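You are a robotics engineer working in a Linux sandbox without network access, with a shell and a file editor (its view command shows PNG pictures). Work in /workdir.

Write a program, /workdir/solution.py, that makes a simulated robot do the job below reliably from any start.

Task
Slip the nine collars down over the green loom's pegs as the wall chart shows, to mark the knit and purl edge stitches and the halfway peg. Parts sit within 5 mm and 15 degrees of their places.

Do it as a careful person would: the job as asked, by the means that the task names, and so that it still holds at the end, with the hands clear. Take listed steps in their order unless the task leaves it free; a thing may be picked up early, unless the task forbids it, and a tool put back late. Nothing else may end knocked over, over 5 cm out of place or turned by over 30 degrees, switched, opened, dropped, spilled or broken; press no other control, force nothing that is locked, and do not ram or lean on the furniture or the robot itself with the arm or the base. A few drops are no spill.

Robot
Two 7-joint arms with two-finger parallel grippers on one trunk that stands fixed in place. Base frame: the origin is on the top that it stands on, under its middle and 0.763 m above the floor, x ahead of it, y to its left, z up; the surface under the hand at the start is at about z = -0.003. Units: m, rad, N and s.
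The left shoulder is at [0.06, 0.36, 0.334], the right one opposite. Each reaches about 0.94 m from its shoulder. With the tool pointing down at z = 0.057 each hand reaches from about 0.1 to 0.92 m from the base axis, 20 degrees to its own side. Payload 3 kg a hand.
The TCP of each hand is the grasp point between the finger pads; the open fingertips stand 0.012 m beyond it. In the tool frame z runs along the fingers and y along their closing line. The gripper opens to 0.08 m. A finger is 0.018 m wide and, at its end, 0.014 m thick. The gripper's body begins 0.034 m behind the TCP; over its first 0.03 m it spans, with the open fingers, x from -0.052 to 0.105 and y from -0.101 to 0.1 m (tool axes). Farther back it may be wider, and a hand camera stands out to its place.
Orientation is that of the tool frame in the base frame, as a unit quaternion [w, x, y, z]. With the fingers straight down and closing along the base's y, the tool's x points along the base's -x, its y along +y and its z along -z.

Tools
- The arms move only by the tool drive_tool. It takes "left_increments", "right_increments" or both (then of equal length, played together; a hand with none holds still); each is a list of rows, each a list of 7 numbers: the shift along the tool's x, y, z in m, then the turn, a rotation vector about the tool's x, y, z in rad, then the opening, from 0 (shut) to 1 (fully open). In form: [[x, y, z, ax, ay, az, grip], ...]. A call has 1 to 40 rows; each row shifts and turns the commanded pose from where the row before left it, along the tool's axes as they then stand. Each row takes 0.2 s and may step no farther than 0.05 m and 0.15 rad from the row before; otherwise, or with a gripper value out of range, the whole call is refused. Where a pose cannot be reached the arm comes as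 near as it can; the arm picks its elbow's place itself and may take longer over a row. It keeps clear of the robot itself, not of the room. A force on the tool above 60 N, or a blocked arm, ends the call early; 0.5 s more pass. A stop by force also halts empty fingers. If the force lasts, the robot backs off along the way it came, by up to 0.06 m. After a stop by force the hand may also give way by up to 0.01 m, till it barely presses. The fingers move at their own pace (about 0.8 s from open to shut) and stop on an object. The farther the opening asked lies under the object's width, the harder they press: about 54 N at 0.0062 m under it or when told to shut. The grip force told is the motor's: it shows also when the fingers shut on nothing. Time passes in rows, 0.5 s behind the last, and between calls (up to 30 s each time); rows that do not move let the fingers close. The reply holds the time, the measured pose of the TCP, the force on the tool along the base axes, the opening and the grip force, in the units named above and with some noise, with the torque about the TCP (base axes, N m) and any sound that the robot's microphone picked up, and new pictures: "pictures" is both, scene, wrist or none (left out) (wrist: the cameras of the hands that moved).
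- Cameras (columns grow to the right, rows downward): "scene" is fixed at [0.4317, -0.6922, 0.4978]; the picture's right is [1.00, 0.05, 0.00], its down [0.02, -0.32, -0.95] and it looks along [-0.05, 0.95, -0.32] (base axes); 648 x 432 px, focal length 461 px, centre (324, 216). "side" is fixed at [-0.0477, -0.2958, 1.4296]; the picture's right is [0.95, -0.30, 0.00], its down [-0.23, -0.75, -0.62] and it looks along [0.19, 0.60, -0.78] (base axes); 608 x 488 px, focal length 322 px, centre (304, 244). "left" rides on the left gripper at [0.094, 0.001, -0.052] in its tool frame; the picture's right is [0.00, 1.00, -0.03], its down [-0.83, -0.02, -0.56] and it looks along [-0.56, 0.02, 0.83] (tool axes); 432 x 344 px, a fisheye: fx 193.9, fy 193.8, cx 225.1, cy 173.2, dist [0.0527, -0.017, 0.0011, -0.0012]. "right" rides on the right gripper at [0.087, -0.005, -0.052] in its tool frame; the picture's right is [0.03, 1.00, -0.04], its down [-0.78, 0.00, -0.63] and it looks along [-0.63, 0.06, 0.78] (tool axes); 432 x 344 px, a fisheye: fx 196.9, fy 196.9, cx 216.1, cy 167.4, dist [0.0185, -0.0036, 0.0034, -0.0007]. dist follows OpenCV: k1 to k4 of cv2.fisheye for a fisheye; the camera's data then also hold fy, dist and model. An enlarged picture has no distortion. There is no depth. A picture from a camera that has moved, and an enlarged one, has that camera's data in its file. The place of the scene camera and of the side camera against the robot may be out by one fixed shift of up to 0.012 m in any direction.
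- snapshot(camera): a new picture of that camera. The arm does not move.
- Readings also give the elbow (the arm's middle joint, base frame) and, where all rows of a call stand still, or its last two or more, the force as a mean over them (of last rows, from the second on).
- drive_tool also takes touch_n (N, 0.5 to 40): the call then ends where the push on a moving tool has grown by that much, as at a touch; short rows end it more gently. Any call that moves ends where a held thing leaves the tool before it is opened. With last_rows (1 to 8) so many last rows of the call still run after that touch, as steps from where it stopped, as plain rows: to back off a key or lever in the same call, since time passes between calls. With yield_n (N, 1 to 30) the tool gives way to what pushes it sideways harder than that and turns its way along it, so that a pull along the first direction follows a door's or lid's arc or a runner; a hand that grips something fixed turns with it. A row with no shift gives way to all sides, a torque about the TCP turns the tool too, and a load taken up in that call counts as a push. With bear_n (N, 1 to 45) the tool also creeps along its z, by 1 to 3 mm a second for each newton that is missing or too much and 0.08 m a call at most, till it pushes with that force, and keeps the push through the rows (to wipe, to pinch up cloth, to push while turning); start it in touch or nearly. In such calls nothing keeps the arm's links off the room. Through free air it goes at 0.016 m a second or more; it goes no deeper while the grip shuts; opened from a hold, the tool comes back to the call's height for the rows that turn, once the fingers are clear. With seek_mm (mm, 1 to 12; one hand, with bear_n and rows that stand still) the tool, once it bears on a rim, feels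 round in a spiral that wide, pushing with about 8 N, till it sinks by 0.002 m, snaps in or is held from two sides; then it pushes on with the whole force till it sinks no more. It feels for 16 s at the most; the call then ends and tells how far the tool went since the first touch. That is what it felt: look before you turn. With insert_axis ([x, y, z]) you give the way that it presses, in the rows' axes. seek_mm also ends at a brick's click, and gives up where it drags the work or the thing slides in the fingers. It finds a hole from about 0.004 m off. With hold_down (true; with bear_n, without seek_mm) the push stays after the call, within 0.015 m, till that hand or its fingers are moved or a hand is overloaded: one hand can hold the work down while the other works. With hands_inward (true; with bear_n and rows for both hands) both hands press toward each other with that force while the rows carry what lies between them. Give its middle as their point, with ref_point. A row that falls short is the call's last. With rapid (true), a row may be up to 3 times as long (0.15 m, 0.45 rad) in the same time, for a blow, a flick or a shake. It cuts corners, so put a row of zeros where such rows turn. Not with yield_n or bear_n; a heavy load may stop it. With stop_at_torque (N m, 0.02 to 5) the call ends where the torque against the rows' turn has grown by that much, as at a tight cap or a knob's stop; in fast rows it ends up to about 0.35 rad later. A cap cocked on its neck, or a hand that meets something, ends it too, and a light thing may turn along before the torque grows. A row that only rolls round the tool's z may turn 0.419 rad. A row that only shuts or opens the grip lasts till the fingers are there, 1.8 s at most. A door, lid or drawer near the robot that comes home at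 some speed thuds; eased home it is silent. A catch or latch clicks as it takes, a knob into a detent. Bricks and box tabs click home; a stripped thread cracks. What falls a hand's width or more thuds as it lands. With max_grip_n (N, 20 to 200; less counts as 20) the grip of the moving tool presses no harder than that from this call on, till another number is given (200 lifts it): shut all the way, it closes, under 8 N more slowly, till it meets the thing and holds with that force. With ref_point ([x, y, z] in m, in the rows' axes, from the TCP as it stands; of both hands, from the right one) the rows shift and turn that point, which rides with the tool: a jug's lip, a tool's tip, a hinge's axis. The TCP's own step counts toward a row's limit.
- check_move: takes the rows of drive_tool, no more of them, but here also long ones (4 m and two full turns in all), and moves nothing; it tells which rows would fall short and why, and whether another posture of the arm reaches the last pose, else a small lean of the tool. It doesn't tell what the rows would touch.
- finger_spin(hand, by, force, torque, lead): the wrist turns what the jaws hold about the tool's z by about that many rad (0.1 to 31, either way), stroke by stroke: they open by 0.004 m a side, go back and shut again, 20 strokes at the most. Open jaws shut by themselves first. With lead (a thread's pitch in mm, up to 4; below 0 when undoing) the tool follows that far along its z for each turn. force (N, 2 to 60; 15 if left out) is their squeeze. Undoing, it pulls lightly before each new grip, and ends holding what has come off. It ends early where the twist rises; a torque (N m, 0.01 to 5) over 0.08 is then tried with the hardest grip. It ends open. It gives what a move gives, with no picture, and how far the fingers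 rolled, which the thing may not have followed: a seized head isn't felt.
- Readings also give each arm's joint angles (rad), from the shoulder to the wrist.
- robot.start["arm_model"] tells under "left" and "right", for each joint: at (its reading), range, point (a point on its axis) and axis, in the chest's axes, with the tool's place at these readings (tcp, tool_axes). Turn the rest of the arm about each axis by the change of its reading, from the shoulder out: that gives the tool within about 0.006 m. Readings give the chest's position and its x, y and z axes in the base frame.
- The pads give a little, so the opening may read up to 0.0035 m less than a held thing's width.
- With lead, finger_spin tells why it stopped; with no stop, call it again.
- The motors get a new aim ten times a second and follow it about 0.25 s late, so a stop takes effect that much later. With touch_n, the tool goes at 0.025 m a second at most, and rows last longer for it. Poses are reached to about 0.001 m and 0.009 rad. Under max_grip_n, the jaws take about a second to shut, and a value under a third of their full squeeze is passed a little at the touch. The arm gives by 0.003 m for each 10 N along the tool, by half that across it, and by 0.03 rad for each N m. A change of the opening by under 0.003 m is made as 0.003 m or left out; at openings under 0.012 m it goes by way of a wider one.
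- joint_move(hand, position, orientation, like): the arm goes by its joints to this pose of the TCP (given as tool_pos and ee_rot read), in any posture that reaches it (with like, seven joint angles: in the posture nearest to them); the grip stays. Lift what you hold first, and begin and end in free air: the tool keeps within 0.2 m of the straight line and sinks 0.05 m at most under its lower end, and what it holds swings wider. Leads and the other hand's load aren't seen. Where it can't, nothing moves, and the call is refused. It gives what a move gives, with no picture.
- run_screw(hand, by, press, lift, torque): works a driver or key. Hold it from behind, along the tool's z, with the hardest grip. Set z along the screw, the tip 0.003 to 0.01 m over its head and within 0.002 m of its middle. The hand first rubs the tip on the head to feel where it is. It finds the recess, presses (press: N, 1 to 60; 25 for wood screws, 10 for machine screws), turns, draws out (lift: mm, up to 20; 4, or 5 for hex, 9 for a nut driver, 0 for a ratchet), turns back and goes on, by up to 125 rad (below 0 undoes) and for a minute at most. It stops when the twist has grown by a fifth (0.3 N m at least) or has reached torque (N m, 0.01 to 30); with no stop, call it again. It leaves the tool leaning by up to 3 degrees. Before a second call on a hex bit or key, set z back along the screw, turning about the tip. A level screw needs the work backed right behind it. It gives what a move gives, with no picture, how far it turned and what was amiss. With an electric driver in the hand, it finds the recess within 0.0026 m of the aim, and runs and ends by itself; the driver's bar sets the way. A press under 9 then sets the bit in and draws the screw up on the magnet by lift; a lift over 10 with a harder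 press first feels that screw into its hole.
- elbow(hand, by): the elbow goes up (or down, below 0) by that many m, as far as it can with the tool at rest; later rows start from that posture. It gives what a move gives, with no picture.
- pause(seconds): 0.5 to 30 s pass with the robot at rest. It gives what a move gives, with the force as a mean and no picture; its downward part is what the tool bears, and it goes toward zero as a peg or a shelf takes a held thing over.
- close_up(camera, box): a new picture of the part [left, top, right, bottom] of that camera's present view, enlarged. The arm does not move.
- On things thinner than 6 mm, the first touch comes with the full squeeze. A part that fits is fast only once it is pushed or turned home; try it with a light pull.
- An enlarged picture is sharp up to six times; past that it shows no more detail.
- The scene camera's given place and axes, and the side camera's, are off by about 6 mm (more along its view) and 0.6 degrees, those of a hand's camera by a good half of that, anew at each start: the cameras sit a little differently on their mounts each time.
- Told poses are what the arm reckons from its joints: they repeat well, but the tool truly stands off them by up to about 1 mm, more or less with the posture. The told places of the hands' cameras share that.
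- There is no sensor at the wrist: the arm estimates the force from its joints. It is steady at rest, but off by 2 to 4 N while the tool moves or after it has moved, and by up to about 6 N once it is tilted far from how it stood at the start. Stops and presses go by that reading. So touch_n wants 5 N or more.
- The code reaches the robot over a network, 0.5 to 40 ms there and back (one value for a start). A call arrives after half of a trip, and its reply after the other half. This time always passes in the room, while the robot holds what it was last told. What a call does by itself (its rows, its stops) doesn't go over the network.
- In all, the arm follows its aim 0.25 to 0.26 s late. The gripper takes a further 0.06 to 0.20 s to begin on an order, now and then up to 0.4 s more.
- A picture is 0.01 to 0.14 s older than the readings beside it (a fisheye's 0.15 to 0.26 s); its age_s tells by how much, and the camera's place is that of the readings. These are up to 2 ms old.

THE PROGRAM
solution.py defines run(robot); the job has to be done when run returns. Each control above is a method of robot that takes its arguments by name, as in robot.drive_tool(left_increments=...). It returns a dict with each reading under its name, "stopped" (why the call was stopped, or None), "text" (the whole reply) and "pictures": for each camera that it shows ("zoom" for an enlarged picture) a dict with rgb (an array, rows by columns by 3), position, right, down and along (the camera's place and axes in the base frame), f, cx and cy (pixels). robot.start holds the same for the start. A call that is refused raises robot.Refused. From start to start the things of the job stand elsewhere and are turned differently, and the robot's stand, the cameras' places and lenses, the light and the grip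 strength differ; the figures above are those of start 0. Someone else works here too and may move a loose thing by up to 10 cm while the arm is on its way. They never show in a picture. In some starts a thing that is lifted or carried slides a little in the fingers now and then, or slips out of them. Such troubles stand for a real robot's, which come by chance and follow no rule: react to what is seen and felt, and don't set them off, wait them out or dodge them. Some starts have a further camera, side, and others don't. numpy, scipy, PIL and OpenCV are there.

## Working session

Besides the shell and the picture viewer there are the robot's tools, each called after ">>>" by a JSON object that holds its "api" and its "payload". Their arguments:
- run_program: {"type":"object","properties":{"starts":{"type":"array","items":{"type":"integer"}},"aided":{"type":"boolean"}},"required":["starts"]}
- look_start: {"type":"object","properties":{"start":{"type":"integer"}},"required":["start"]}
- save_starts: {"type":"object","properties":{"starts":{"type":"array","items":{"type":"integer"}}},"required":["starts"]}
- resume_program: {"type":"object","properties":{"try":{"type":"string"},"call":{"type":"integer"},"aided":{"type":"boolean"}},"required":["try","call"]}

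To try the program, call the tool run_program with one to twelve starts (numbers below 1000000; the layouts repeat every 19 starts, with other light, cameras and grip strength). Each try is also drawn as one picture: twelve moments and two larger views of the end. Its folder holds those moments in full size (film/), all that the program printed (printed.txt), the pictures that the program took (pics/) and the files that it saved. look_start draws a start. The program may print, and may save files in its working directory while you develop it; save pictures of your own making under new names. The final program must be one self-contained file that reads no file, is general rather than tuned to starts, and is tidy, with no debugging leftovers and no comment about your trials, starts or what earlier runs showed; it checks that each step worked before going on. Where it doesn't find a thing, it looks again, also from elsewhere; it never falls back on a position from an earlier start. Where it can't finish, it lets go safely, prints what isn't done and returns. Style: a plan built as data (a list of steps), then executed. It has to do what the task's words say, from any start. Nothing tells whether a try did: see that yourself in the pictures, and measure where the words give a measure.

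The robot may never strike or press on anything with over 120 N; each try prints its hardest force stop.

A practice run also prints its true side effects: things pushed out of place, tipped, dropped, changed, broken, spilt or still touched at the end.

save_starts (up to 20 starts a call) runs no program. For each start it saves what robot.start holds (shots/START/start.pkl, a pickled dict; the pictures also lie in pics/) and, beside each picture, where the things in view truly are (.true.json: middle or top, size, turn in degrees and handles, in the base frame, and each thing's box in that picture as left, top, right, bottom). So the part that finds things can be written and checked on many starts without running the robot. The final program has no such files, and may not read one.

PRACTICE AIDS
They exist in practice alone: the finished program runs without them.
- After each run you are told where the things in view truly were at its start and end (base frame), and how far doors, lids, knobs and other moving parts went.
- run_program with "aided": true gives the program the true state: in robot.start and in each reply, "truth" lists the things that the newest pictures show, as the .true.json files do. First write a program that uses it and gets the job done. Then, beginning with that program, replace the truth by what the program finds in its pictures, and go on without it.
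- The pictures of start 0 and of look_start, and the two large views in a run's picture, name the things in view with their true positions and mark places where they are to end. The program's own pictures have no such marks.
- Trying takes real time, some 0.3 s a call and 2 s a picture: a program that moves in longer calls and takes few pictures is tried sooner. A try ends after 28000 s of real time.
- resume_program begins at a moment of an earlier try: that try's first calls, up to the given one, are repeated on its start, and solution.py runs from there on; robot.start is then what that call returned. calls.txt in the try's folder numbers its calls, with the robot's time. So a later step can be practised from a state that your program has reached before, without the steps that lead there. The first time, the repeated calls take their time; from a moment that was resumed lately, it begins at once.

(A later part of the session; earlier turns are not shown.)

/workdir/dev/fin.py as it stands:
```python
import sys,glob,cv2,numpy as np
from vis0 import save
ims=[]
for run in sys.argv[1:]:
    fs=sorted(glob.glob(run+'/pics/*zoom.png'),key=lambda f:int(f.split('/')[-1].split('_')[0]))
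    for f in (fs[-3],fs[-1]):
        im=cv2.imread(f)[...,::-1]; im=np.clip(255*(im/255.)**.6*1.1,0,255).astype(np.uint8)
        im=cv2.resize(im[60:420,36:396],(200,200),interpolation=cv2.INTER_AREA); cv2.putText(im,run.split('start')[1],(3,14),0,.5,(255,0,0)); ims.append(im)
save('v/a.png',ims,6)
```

>>> {"api": "run_program", "payload": {"starts": [160,161,162,163,164,165,166,167,168,169]}}

```text
start 160: the program ran to its end; ended at 448 s after 386 calls; force stops 0; side effects: none; picture: runs/074_start160/film.png
truly, at the start (base frame, m): serpentine knitting loom middle [0.38, 0.098, 0.007], turned -91.0 degrees; bead jar lid middle [0.653, -0.223, 0.079], turned -95.0 degrees; bead jar middle [0.653, -0.223, 0.037], turned -95.0 degrees; lamp key middle [0.48, -0.231, 0.003], slid to -0.0 (shut 0.0, open 0.001); lamp remote middle [0.483, -0.227, -0.004], turned -142.0 degrees; spot key middle [0.463, -0.244, 0.003], slid to -0.0 (shut 0.0, open 0.001); pattern sheet middle [0.637, 0.236, -0.01], its own corners [[0.558, 0.337, -0.01], [0.569, 0.128, -0.009], [0.717, 0.135, -0.01], [0.706, 0.345, -0.01]], 100% lying open; notions dish middle [0.71, -0.108, 0.007], turned -84.0 degrees; leftover yarn middle [0.602, -0.368, 0.009]; crochet hook middle [0.609, -0.054, -0.006], turned -87.0 degrees; hook pot middle [0.674, 0.001, 0.038], turned -77.0 degrees; crochet hook middle [0.545, -0.05, -0.007], turned -86.0 degrees; pencil middle [0.652, 0.07, -0.006], turned 17.0 degrees
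truly, at the end (base frame, m): serpentine knitting loom middle [0.38, 0.1, 0.007], turned -91.0 degrees; knit peg collar middle [0.327, 0.034, 0.005], turned 103.0 degrees; purl peg collar middle [0.354, 0.029, 0.005], turned -67.0 degrees; knit peg collar middle [0.327, -0.001, 0.005], turned 139.0 degrees; purl peg collar middle [0.328, -0.018, 0.005], turned 149.0 degrees; knit peg collar middle [0.354, 0.048, 0.005], turned 10.0 degrees; purl peg collar middle [0.344, 0.059, 0.005], turned 61.0 degrees; knit peg collar middle [0.354, 0.013, 0.005], turned -22.0 degrees; purl peg collar middle [0.326, 0.017, 0.007], turned -88.0 degrees; halfway peg collar middle [0.433, 0.147, 0.005], turned -126.0 degrees; crochet hook middle [0.545, -0.05, -0.007], turned -86.0 degrees; pencil middle [0.652, 0.07, -0.006], turned 17.0 degrees; pattern sheet middle [0.637, 0.236, -0.01], its own corners [[0.558, 0.337, -0.01], [0.569, 0.128, -0.009], [0.717, 0.135, -0.01], [0.706, 0.345, -0.01]], 100% lying open; crochet hook middle [0.609, -0.054, -0.006], turned -87.0 degrees; hook pot middle [0.674, 0.001, 0.038], turned -77.0 degrees; collar stand middle [0.207, -0.038, 0.001], turned -89.0 degrees
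truly, parts that move: lamp key slides from 0 (shut) to 1 (open) mm: -0 at the start, -0 to -0 on the way, -0 at the end; spot key slides from 0 (shut) to 1 (open) mm: -0 at the start, -0 to -0 on the way, -0 at the end
All nine collars are down on their pegs.

start 161: the program ran to its end; ended at 484 s after 405 calls; force stops 0; side effects: none; picture: runs/074_start161/film.png
truly, at the start (base frame, m): serpentine knitting loom middle [0.335, 0.245, 0.009], turned -81.0 degrees; knit peg collar middle [0.201, 0.142, 0.008], turned -64.0 degrees; purl peg collar middle [0.254, 0.071, 0.008], turned 17.0 degrees; knit peg collar middle [0.232, 0.145, 0.008], turned 128.0 degrees; purl peg collar middle [0.207, 0.054, 0.008], turned 156.0 degrees; knit peg collar middle [0.216, 0.079, 0.008], turned 124.0 degrees; purl peg collar middle [0.247, 0.105, 0.008], turned 112.0 degrees; knit peg collar middle [0.191, 0.198, 0.008], turned 121.0 degrees; purl peg collar middle [0.163, 0.147, -0.003], turned -82.0 degrees; halfway peg collar middle [0.19, 0.115, 0.008], turned 48.0 degrees; bead jar lid middle [0.719, 0.003, 0.08], turned -82.0 degrees; bead jar middle [0.719, 0.003, 0.037], turned -82.0 degrees; loom hook middle [0.215, 0.593, -0.003], turned 31.0 degrees; lamp key middle [0.472, -0.054, 0.004], slid to -0.0 (shut 0.0, open 0.001); lamp remote middle [0.475, -0.05, -0.003], turned -132.0 degrees; crochet hook middle [0.569, 0.191, -0.006], turned -82.0 degrees
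truly, at the end (base frame, m): serpentine knitting loom middle [0.334, 0.243, 0.009], turned -81.0 degrees; knit peg collar middle [0.32, 0.145, 0.007], turned -50.0 degrees; purl peg collar middle [0.299, 0.108, 0.007], turned 22.0 degrees; knit peg collar middle [0.288, 0.163, 0.007], turned 156.0 degrees; purl peg collar middle [0.319, 0.164, 0.007], turned -133.0 degrees; knit peg collar middle [0.316, 0.182, 0.007], turned 128.0 degrees; purl peg collar middle [0.291, 0.144, 0.009], turned 103.0 degrees; knit peg collar middle [0.295, 0.126, 0.007], turned 132.0 degrees; purl peg collar middle [0.301, 0.193, 0.007], turned -103.0 degrees; halfway peg collar middle [0.381, 0.304, 0.007], turned 77.0 degrees; crochet hook middle [0.569, 0.191, -0.006], turned -82.0 degrees; lamp remote middle [0.475, -0.05, -0.003], turned -132.0 degrees; crochet hook middle [0.623, 0.176, -0.005], turned -92.0 degrees; collar stand middle [0.22, 0.125, 0.003], turned -77.0 degrees; pencil middle [0.598, 0.315, -0.005], turned 11.0 degrees; bead jar lid middle [0.719, 0.003, 0.08], turned -82.0 degrees
truly, parts that move: lamp key slides from 0 (shut) to 1 (open) mm: -0 at the start, -0 to -0 on the way, -0 at the end; spot key slides from 0 (shut) to 1 (open) mm: -0 at the start, -0 to -0 on the way, -0 at the end
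All nine collars are down on their pegs.

start 162: the program ran to its end; ended at 604 s after 522 calls; force stops 0; side effects: none; picture: runs/074_start162/film.png
truly, at the start (base frame, m): serpentine knitting loom middle [0.364, 0.027, 0.014], turned -79.0 degrees; knit peg collar middle [0.247, -0.023, 0.013], turned 172.0 degrees; purl peg collar middle [0.247, -0.058, 0.013], turned 85.0 degrees; knit peg collar middle [0.275, -0.054, 0.013], turned 94.0 degrees; purl peg collar middle [0.217, -0.175, 0.0], turned 119.0 degrees; knit peg collar middle [0.253, -0.138, 0.013], turned 146.0 degrees; purl peg collar middle [0.279, -0.123, 0.013], turned 5.0 degrees; knit peg collar middle [0.254, -0.089, 0.013], turned -27.0 degrees; purl peg collar middle [0.262, -0.168, 0.013], turned -39.0 degrees; halfway peg collar middle [0.284, -0.153, 0.013], turned 8.0 degrees; hook pot middle [0.727, 0.073, 0.047], turned -116.0 degrees; pencil middle [0.616, 0.105, -0.001], turned 21.0 degrees; crochet hook middle [0.555, -0.005, -0.002], turned -61.0 degrees; pattern sheet middle [0.61, 0.249, -0.004], its own corners [[0.511, 0.33, -0.004], [0.567, 0.128, -0.004], [0.71, 0.167, -0.004], [0.653, 0.37, -0.004]], 100% lying open; crochet hook middle [0.66, -0.095, 0.0], turned -101.0 degrees; lamp key middle [0.599, -0.208, 0.008], slid to -0.0 (shut 0.0, open 0.001)
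truly, at the end (base frame, m): serpentine knitting loom middle [0.364, 0.029, 0.014], turned -80.0 degrees; knit peg collar middle [0.321, -0.053, 0.012], turned 108.0 degrees; purl peg collar middle [0.333, -0.109, 0.012], turned 27.0 degrees; knit peg collar middle [0.353, -0.07, 0.012], turned 99.0 degrees; purl peg collar middle [0.323, -0.071, 0.014], turned 73.0 degrees; knit peg collar middle [0.347, -0.033, 0.011], turned 138.0 degrees; purl peg collar middle [0.351, -0.052, 0.011], turned 17.0 degrees; knit peg collar middle [0.328, -0.09, 0.012], turned -87.0 degrees; purl peg collar middle [0.333, -0.023, 0.011], turned -34.0 degrees; crochet hook middle [0.555, -0.005, -0.002], turned -61.0 degrees; pencil middle [0.616, 0.105, -0.001], turned 21.0 degrees; pattern sheet middle [0.61, 0.249, -0.004], its own corners [[0.511, 0.33, -0.004], [0.567, 0.128, -0.004], [0.71, 0.167, -0.004], [0.653, 0.37, -0.004]], 100% lying open; hook pot middle [0.727, 0.073, 0.047], turned -116.0 degrees; collar stand middle [0.259, -0.094, 0.008], turned -83.0 degrees; crochet hook middle [0.66, -0.095, 0.0], turned -101.0 degrees; loom hook middle [0.215, 0.351, 0.001], turned 43.0 degrees
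truly, parts that move: lamp key slides from 0 (shut) to 1 (open) mm: -0 at the start, -0 to -0 on the way, -0 at the end; yarn scale tare button slides from 0 (shut) to 2 (open) mm: -0 at the start, -0 to -0 on the way, -0 at the end
Setback (purl collar on peg 2): the fingers do not feel the collar
All nine collars are down on their pegs.

start 163: the program ran to its end; ended at 467 s after 428 calls; force stops 0; side effects: none; picture: runs/074_start163/film.png
truly, at the start (base frame, m): serpentine knitting loom middle [0.348, 0.147, 0.013], turned -88.0 degrees; bead jar lid middle [0.685, -0.145, 0.085], turned -138.0 degrees; bead jar middle [0.685, -0.145, 0.042], turned -138.0 degrees; leftover yarn middle [0.654, -0.303, 0.014]; notions dish middle [0.718, -0.017, 0.013], turned -88.0 degrees; pattern sheet middle [0.633, 0.33, -0.004], its own corners [[0.548, 0.426, -0.004], [0.571, 0.217, -0.004], [0.718, 0.234, -0.004], [0.695, 0.443, -0.004]], 100% lying open; crochet hook middle [0.637, 0.007, 0.0], turned -82.0 degrees; lamp key middle [0.447, -0.199, 0.009], slid to -0.0 (shut 0.0, open 0.001); spot key middle [0.449, -0.221, 0.009], slid to -0.0 (shut 0.0, open 0.001); lamp remote middle [0.446, -0.194, 0.002], turned -85.0 degrees; winder spindle middle [0.682, -0.464, 0.076], turned to 0.0 degrees (shut 0.0, open 360.0); crochet hook middle [0.576, 0.041, -0.001], turned -83.0 degrees; pencil middle [0.639, 0.202, 0.0], turned 3.0 degrees; hook pot middle [0.69, 0.117, 0.047], turned -83.0 degrees; yarn cake middle [0.539, -0.505, 0.025], turned 147.0 degrees; knitted swatch middle [0.319, -0.317, 0.0], its own corners [[0.211, -0.227, 0.0], [0.222, -0.413, 0.001], [0.419, -0.403, 0.0], [0.408, -0.216, 0.0]], 100% lying open
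truly, at the end (base frame, m): serpentine knitting loom middle [0.348, 0.149, 0.013], turned -88.0 degrees; knit peg collar middle [0.324, 0.093, 0.011], turned 50.0 degrees; purl peg collar middle [0.325, 0.074, 0.011], turned -23.0 degrees; knit peg collar middle [0.298, 0.041, 0.011], turned -144.0 degrees; purl peg collar middle [0.312, 0.105, 0.011], turned -16.0 degrees; knit peg collar middle [0.296, 0.078, 0.011], turned 39.0 degrees; purl peg collar middle [0.3, 0.023, 0.011], turned 106.0 degrees; knit peg collar middle [0.326, 0.057, 0.011], turned -51.0 degrees; purl peg collar middle [0.297, 0.06, 0.013], turned -115.0 degrees; halfway peg collar middle [0.399, 0.201, 0.011], turned -107.0 degrees; crochet hook middle [0.576, 0.041, -0.001], turned -83.0 degrees; pencil middle [0.639, 0.202, 0.0], turned 3.0 degrees; hook pot middle [0.69, 0.117, 0.047], turned -83.0 degrees; crochet hook middle [0.637, 0.007, 0.0], turned -82.0 degrees; collar stand middle [0.212, 0.018, 0.007], turned -89.0 degrees; pattern sheet middle [0.633, 0.33, -0.004], its own corners [[0.548, 0.426, -0.004], [0.571, 0.217, -0.004], [0.718, 0.234, -0.004], [0.695, 0.443, -0.004]], 100% lying open
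truly, parts that move: lamp key slides from 0 (shut) to 1 (open) mm: -0 at the start, -0 to -0 on the way, -0 at the end; spot key slides from 0 (shut) to 1 (open) mm: -0 at the start, -0 to -0 on the way, -0 at the end; winder spindle turns from 0 (shut) to 360 (open) degrees: 0 at the start, 0 to 0 on the way, 0 at the end; count key slides from 0 (shut) to 1 (open) mm: -0 at the start, -0 to -0 on the way, -0 at the end
All nine collars are down on their pegs.

start 164: the program ran to its end; ended at 493 s after 456 calls; force stops 0; side effects: none; picture: runs/074_start164/film.png
truly, at the start (base frame, m): serpentine knitting loom middle [0.351, 0.044, 0.016], turned -93.0 degrees; knit peg collar middle [0.248, -0.12, 0.015], turned 42.0 degrees; knit peg collar middle [0.234, -0.078, 0.015], turned 23.0 degrees; purl peg collar middle [0.246, -0.036, 0.015], turned -135.0 degrees; knit peg collar middle [0.209, -0.121, 0.015], turned -152.0 degrees; purl peg collar middle [0.235, -0.008, 0.015], turned 171.0 degrees; pattern sheet middle [0.651, 0.2, -0.001], its own corners [[0.575, 0.303, -0.001], [0.579, 0.093, -0.001], [0.727, 0.097, -0.001], [0.723, 0.307, -0.001]], 100% lying open; bead jar lid middle [0.692, -0.275, 0.088], turned -54.0 degrees; lamp remote middle [0.446, -0.302, 0.005], turned -96.0 degrees; crochet hook middle [0.568, -0.106, 0.002], turned -97.0 degrees; crochet hook middle [0.603, -0.096, 0.003], turned -97.0 degrees; pencil middle [0.661, 0.048, 0.003], turned -3.0 degrees; bead jar middle [0.692, -0.275, 0.046], turned -54.0 degrees; hook pot middle [0.684, -0.027, 0.047], turned -95.0 degrees; ring stitch marker middle [0.284, -0.267, 0.0], turned -89.0 degrees; notions dish middle [0.725, -0.158, 0.015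], turned -139.0 degrees
truly, at the end (base frame, m): serpentine knitting loom middle [0.353, 0.045, 0.016], turned -92.0 degrees; knit peg collar middle [0.297, -0.019, 0.014], turned 46.0 degrees; purl peg collar middle [0.325, -0.025, 0.014], turned 146.0 degrees; knit peg collar middle [0.325, -0.007, 0.014], turned 91.0 degrees; purl peg collar middle [0.296, -0.038, 0.016], turned -139.0 degrees; knit peg collar middle [0.324, -0.043, 0.014], turned -140.0 degrees; purl peg collar middle [0.315, 0.005, 0.014], turned 155.0 degrees; knit peg collar middle [0.297, -0.055, 0.014], turned -142.0 degrees; purl peg collar middle [0.297, -0.073, 0.014], turned 173.0 degrees; coil stitch marker middle [0.296, -0.037, 0.011], turned -92.0 degrees; pencil middle [0.661, 0.048, 0.003], turned -3.0 degrees; pattern sheet middle [0.651, 0.2, -0.001], its own corners [[0.575, 0.303, -0.001], [0.579, 0.093, -0.001], [0.727, 0.097, -0.001], [0.723, 0.307, -0.001]], 100% lying open; crochet hook middle [0.568, -0.106, 0.002], turned -97.0 degrees; hook pot middle [0.684, -0.027, 0.047], turned -95.0 degrees; crochet hook middle [0.603, -0.096, 0.003], turned -97.0 degrees; collar stand middle [0.222, -0.057, 0.01], turned -87.0 degrees
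truly, parts that move: count key slides from 0 (shut) to 1 (open) mm: -0 at the start, -0 to -0 on the way, -0 at the end
Setback (purl collar on peg 135): the collar does not show between the fingers
All nine collars are down on their pegs.

start 165: the program ran to its end; ended at 424 s after 399 calls; force stops 0; side effects: none; picture: runs/074_start165/film.png
truly, at the start (base frame, m): serpentine knitting loom middle [0.394, 0.033, 0.012], turned -97.0 degrees; knit peg collar middle [0.236, 0.013, 0.01], turned 81.0 degrees; purl peg collar middle [0.276, -0.025, 0.01], turned -48.0 degrees; knit peg collar middle [0.241, -0.037, 0.01], turned -169.0 degrees; purl peg collar middle [0.261, -0.052, 0.01], turned 55.0 degrees; knit peg collar middle [0.254, -0.116, 0.01], turned -80.0 degrees; knit peg collar middle [0.22, -0.138, 0.01], turned 34.0 degrees; purl peg collar middle [0.229, -0.086, 0.01], turned -23.0 degrees; halfway peg collar middle [0.258, -0.084, 0.01], turned 157.0 degrees; bead jar lid middle [0.683, -0.318, 0.083], turned -137.0 degrees; lamp key middle [0.492, -0.28, 0.007], slid to -0.0 (shut 0.0, open 0.001); spot key middle [0.475, -0.294, 0.007], slid to -0.0 (shut 0.0, open 0.001); lamp remote middle [0.495, -0.276, 0.0], turned -139.0 degrees; pattern sheet middle [0.707, 0.165, -0.006], its own corners [[0.639, 0.274, -0.006], [0.627, 0.064, -0.006], [0.774, 0.055, -0.006], [0.787, 0.265, -0.006]], 100% lying open; pencil middle [0.688, 0.012, -0.002], turned -1.0 degrees; bead jar middle [0.683, -0.318, 0.041], turned -137.0 degrees
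truly, at the end (base frame, m): serpentine knitting loom middle [0.39, 0.031, 0.012], turned -98.0 degrees; knit peg collar middle [0.323, -0.064, 0.009], turned 101.0 degrees; purl peg collar middle [0.323, -0.082, 0.009], turned -87.0 degrees; knit peg collar middle [0.357, -0.019, 0.009], turned 150.0 degrees; purl peg collar middle [0.324, -0.046, 0.011], turned 49.0 degrees; knit peg collar middle [0.328, -0.028, 0.009], turned -86.0 degrees; purl peg collar middle [0.355, -0.037, 0.009], turned 132.0 degrees; knit peg collar middle [0.353, -0.054, 0.009], turned 50.0 degrees; purl peg collar middle [0.348, -0.005, 0.009], turned 39.0 degrees; pencil middle [0.688, 0.012, -0.002], turned -1.0 degrees; collar stand middle [0.243, -0.066, 0.006], turned -97.0 degrees; crochet hook middle [0.59, -0.114, -0.003], turned -101.0 degrees; pattern sheet middle [0.707, 0.165, -0.006], its own corners [[0.639, 0.274, -0.006], [0.627, 0.064, -0.006], [0.774, 0.055, -0.006], [0.787, 0.265, -0.006]], 100% lying open; loom hook middle [0.353, 0.397, 0.0], turned -25.0 degrees; crochet hook middle [0.637, -0.149, -0.002], turned -101.0 degrees; hook pot middle [0.743, -0.058, 0.043], turned -94.0 degrees
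truly, parts that move: lamp key slides from 0 (shut) to 1 (open) mm: -0 at the start, -0 to -0 on the way, -0 at the end; spot key slides from 0 (shut) to 1 (open) mm: -0 at the start, -0 to -0 on the way, -0 at the end
All nine collars are down on their pegs.

start 166: the program ran to its end; ended at 453 s after 386 calls; force stops 0; side effects: none; picture: runs/074_start166/film.png
truly, at the start (base frame, m): serpentine knitting loom middle [0.434, 0.25, 0.015], turned -103.0 degrees; knit peg collar middle [0.231, 0.163, 0.002], turned 83.0 degrees; purl peg collar middle [0.297, 0.121, 0.013], turned -53.0 degrees; knit peg collar middle [0.31, 0.177, 0.013], turned -31.0 degrees; purl peg collar middle [0.321, 0.219, 0.013], turned 22.0 degrees; knit peg collar middle [0.269, 0.125, 0.013], turned -136.0 degrees; purl peg collar middle [0.23, 0.087, 0.002], turned 8.0 degrees; knit peg collar middle [0.282, 0.219, 0.013], turned 171.0 degrees; purl peg collar middle [0.249, 0.233, 0.002], turned 128.0 degrees; halfway peg collar middle [0.276, 0.19, 0.013], turned -180.0 degrees; bead jar lid middle [0.695, -0.136, 0.088], turned -105.0 degrees; crochet hook middle [0.617, 0.079, 0.002], turned -99.0 degrees; crochet hook middle [0.656, 0.066, 0.003], turned -107.0 degrees; hook pot middle [0.75, 0.115, 0.048], turned -97.0 degrees; loom hook middle [0.441, 0.601, 0.004], turned -18.0 degrees; lamp remote middle [0.522, -0.095, 0.005], turned -167.0 degrees
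truly, at the end (base frame, m): serpentine knitting loom middle [0.434, 0.246, 0.015], turned -103.0 degrees; knit peg collar middle [0.399, 0.204, 0.012], turned 158.0 degrees; purl peg collar middle [0.361, 0.148, 0.013], turned -8.0 degrees; knit peg collar middle [0.391, 0.172, 0.013], turned 33.0 degrees; purl peg collar middle [0.391, 0.217, 0.012], turned 51.0 degrees; knit peg collar middle [0.364, 0.165, 0.013], turned -148.0 degrees; purl peg collar middle [0.367, 0.182, 0.014], turned 35.0 degrees; knit peg collar middle [0.37, 0.197, 0.013], turned -152.0 degrees; purl peg collar middle [0.395, 0.187, 0.012], turned -142.0 degrees; halfway peg collar middle [0.491, 0.279, 0.012], turned 148.0 degrees; collar stand middle [0.292, 0.188, 0.009], turned -100.0 degrees; crochet hook middle [0.617, 0.079, 0.002], turned -99.0 degrees; crochet hook middle [0.656, 0.066, 0.003], turned -107.0 degrees; lamp remote middle [0.522, -0.095, 0.005], turned -167.0 degrees; ring stitch marker middle [0.265, -0.045, -0.001], turned -45.0 degrees; ring stitch marker middle [0.208, -0.044, -0.001], turned -93.0 degrees
truly, parts that move: spot key slides from 0 (shut) to 1 (open) mm: -0 at the start, -0 to -0 on the way, -0 at the end; winder crank turns from 0 (shut) to 360 (open) degrees: 0 at the start, 0 to 0 on the way, 0 at the end
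All nine collars are down on their pegs.

start 167: the program ran to its end; ended at 526 s after 472 calls; force stops 0; side effects: none; picture: runs/074_start167/film.png
truly, at the start (base frame, m): serpentine knitting loom middle [0.41, 0.062, 0.016], turned -100.0 degrees; purl peg collar middle [0.275, -0.029, 0.015], turned 5.0 degrees; knit peg collar middle [0.261, -0.057, 0.015], turned -16.0 degrees; purl peg collar middle [0.257, -0.084, 0.015], turned -17.0 degrees; halfway peg collar middle [0.28, 0.02, 0.015], turned -54.0 degrees; bead jar lid middle [0.71, -0.309, 0.087], turned -87.0 degrees; pattern sheet middle [0.698, 0.18, -0.002], its own corners [[0.63, 0.289, -0.002], [0.618, 0.079, -0.001], [0.766, 0.071, -0.002], [0.777, 0.281, -0.002]], 100% lying open; lamp remote middle [0.513, -0.224, 0.004], turned -133.0 degrees; bead jar middle [0.71, -0.309, 0.045], turned -87.0 degrees; crochet hook middle [0.619, -0.152, 0.002], turned -125.0 degrees; leftover yarn middle [0.566, -0.459, 0.017]; notions dish middle [0.693, -0.179, 0.014], turned -68.0 degrees; crochet hook middle [0.561, -0.076, 0.001], turned -100.0 degrees; loom hook middle [0.349, 0.399, 0.003], turned 32.0 degrees; pencil middle [0.694, 0.021, 0.002], turned 16.0 degrees; hook pot middle [0.721, -0.062, 0.049], turned -128.0 degrees
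truly, at the end (base frame, m): serpentine knitting loom middle [0.41, 0.062, 0.016], turned -100.0 degrees; knit peg collar middle [0.376, 0.013, 0.013], turned -10.0 degrees; purl peg collar middle [0.373, -0.006, 0.013], turned 154.0 degrees; knit peg collar middle [0.346, 0.004, 0.013], turned -9.0 degrees; purl peg collar middle [0.367, 0.027, 0.013], turned 78.0 degrees; knit peg collar middle [0.37, -0.023, 0.013], turned -10.0 degrees; purl peg collar middle [0.342, -0.013, 0.015], turned -2.0 degrees; knit peg collar middle [0.341, -0.032, 0.013], turned 43.0 degrees; purl peg collar middle [0.339, -0.05, 0.013], turned -132.0 degrees; crochet hook middle [0.561, -0.076, 0.001], turned -100.0 degrees; collar stand middle [0.249, -0.047, 0.01], turned -102.0 degrees; pattern sheet middle [0.698, 0.18, -0.002], its own corners [[0.63, 0.289, -0.002], [0.618, 0.079, -0.001], [0.766, 0.071, -0.002], [0.777, 0.281, -0.002]], 100% lying open; pencil middle [0.694, 0.021, 0.002], turned 16.0 degrees; loom hook middle [0.349, 0.399, 0.003], turned 32.0 degrees; hook pot middle [0.721, -0.062, 0.049], turned -128.0 degrees; crochet hook middle [0.619, -0.152, 0.002], turned -125.0 degrees
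truly, parts that move: notions box lid turns from 0 (shut) to 115 (open) degrees: -0 at the start, -0 to -0 on the way, -0 at the end; lamp key slides from 0 (shut) to 1 (open) mm: -0 at the start, -0 to -0 on the way, -0 at the end; spot key slides from 0 (shut) to 1 (open) mm: -0 at the start, -0 to -0 on the way, -0 at the end
Setback (knit collar on peg 1): the fingers do not feel the collar
All nine collars are down on their pegs.

start 168: the program ran to its end; ended at 497 s after 462 calls; force stops 0; side effects: none; picture: runs/074_start168/film.png
truly, at the start (base frame, m): serpentine knitting loom middle [0.416, 0.029, 0.012], turned -96.0 degrees; purl peg collar middle [0.252, -0.083, 0.011], turned -173.0 degrees; knit peg collar middle [0.248, -0.142, 0.011], turned -143.0 degrees; knit peg collar middle [0.276, -0.037, 0.011], turned -128.0 degrees; purl peg collar middle [0.239, -0.11, 0.011], turned 22.0 degrees; halfway peg collar middle [0.279, -0.113, 0.011], turned 142.0 degrees; bead jar lid middle [0.697, -0.313, 0.085], turned -96.0 degrees; spot key middle [0.515, -0.318, 0.009], slid to -0.0 (shut 0.0, open 0.001); lamp key middle [0.51, -0.296, 0.009], slid to -0.0 (shut 0.0, open 0.001); lamp remote middle [0.508, -0.292, 0.002], turned -78.0 degrees; bead jar middle [0.697, -0.313, 0.043], turned -96.0 degrees; leftover yarn middle [0.645, -0.491, 0.015]; pattern sheet middle [0.702, 0.152, -0.004], its own corners [[0.633, 0.26, -0.004], [0.624, 0.05, -0.004], [0.771, 0.043, -0.004], [0.781, 0.253, -0.004]], 100% lying open; crochet hook middle [0.571, -0.159, -0.001], turned -85.0 degrees; notions dish middle [0.717, -0.205, 0.012], turned -102.0 degrees; winder spindle middle [0.624, -0.639, 0.076], turned to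 0.0 degrees (shut 0.0, open 360.0)
truly, at the end (base frame, m): serpentine knitting loom middle [0.414, 0.028, 0.012], turned -96.0 degrees; knit peg collar middle [0.381, -0.052, 0.01], turned 137.0 degrees; purl peg collar middle [0.384, -0.036, 0.01], turned 135.0 degrees; knit peg collar middle [0.386, -0.02, 0.01], turned -77.0 degrees; purl peg collar middle [0.376, -0.008, 0.01], turned 161.0 degrees; knit peg collar middle [0.356, -0.062, 0.01], turned 174.0 degrees; purl peg collar middle [0.355, -0.079, 0.01], turned -23.0 degrees; knit peg collar middle [0.358, -0.03, 0.01], turned 177.0 degrees; purl peg collar middle [0.356, -0.046, 0.012], turned 29.0 degrees; pattern sheet middle [0.702, 0.152, -0.004], its own corners [[0.633, 0.26, -0.004], [0.624, 0.05, -0.004], [0.771, 0.043, -0.004], [0.781, 0.253, -0.004]], 100% lying open; collar stand middle [0.242, -0.079, 0.007], turned -92.0 degrees; loom hook middle [0.368, 0.384, 0.002], turned -15.0 degrees; pencil middle [0.688, -0.026, 0.0], turned 9.0 degrees; crochet hook middle [0.571, -0.159, -0.001], turned -85.0 degrees; crochet hook middle [0.634, -0.14, 0.0], turned -101.0 degrees; hook pot middle [0.714, -0.094, 0.042], turned -119.0 degrees
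truly, parts that move: spot key slides from 0 (shut) to 1 (open) mm: -0 at the start, -0 to -0 on the way, -0 at the end; lamp key slides from 0 (shut) to 1 (open) mm: -0 at the start, -0 to -0 on the way, -0 at the end; winder spindle turns from 0 (shut) to 360 (open) degrees: 0 at the start, 0 to 0 on the way, 0 at the end
Setback (halfway collar on peg 69): the fingers do not feel the collar
All nine collars are down on their pegs.

start 169: the program ran to its end; ended at 417 s after 369 calls; force stops 0; side effects: none; picture: runs/074_start169/film.png
truly, at the start (base frame, m): serpentine knitting loom middle [0.345, 0.077, 0.01], turned -82.0 degrees; bead jar lid middle [0.718, -0.166, 0.081], turned -99.0 degrees; bead jar middle [0.718, -0.166, 0.038], turned -99.0 degrees; pattern sheet middle [0.609, 0.288, -0.008], its own corners [[0.515, 0.375, -0.008], [0.56, 0.17, -0.008], [0.704, 0.202, -0.008], [0.659, 0.407, -0.008]], 100% lying open; notions dish middle [0.73, -0.048, 0.007], turned -82.0 degrees; lamp key middle [0.499, -0.245, 0.004], slid to -0.0 (shut 0.0, open 0.001); pencil middle [0.634, 0.169, -0.004], turned 8.0 degrees; lamp remote middle [0.501, -0.24, -0.002], turned -124.0 degrees; hook pot middle [0.69, 0.057, 0.037], turned -98.0 degrees; leftover yarn middle [0.713, -0.343, 0.01]; crochet hook middle [0.623, 0.004, -0.004], turned -67.0 degrees; crochet hook middle [0.583, -0.004, -0.005], turned -77.0 degrees; spot key middle [0.487, -0.263, 0.004], slid to -0.0 (shut 0.0, open 0.001); winder spindle middle [0.741, -0.496, 0.072], turned to 0.0 degrees (shut 0.0, open 360.0)
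truly, at the end (base frame, m): serpentine knitting loom middle [0.345, 0.078, 0.01], turned -82.0 degrees; knit peg collar middle [0.332, -0.02, 0.007], turned -100.0 degrees; purl peg collar middle [0.31, -0.057, 0.007], turned -50.0 degrees; knit peg collar middle [0.299, -0.002, 0.007], turned 37.0 degrees; purl peg collar middle [0.301, -0.019, 0.01], turned -133.0 degrees; knit peg collar middle [0.326, 0.017, 0.007], turned -114.0 degrees; purl peg collar middle [0.312, 0.028, 0.007], turned -114.0 degrees; knit peg collar middle [0.305, -0.039, 0.007], turned 139.0 degrees; purl peg collar middle [0.329, -0.002, 0.007], turned 86.0 degrees; halfway peg collar middle [0.392, 0.138, 0.007], turned -175.0 degrees; crochet hook middle [0.583, -0.004, -0.005], turned -77.0 degrees; pencil middle [0.634, 0.169, -0.004], turned 8.0 degrees; crochet hook middle [0.623, 0.004, -0.004], turned -67.0 degrees; hook pot middle [0.69, 0.057, 0.037], turned -98.0 degrees; pattern sheet middle [0.609, 0.288, -0.008], its own corners [[0.515, 0.375, -0.008], [0.56, 0.17, -0.008], [0.704, 0.202, -0.008], [0.659, 0.407, -0.008]], 100% lying open; collar stand middle [0.239, -0.039, 0.003], turned -73.0 degrees
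truly, parts that move: lamp key slides from 0 (shut) to 1 (open) mm: -0 at the start, -0 to -0 on the way, -0 at the end; spot key slides from 0 (shut) to 1 (open) mm: -0 at the start, -0 to -0 on the way, -0 at the end; winder spindle turns from 0 (shut) to 360 (open) degrees: 0 at the start, 0 to 0 on the way, 0 at the end; yarn scale tare button slides from 0 (shut) to 2 (open) mm: -0 at the start, -0 to -0 on the way, -0 at the end
All nine collars are down on their pegs.
```

```bash
cd /workdir && python3 dev/fin.py runs/074_* && echo ok
```

```text
ok
```

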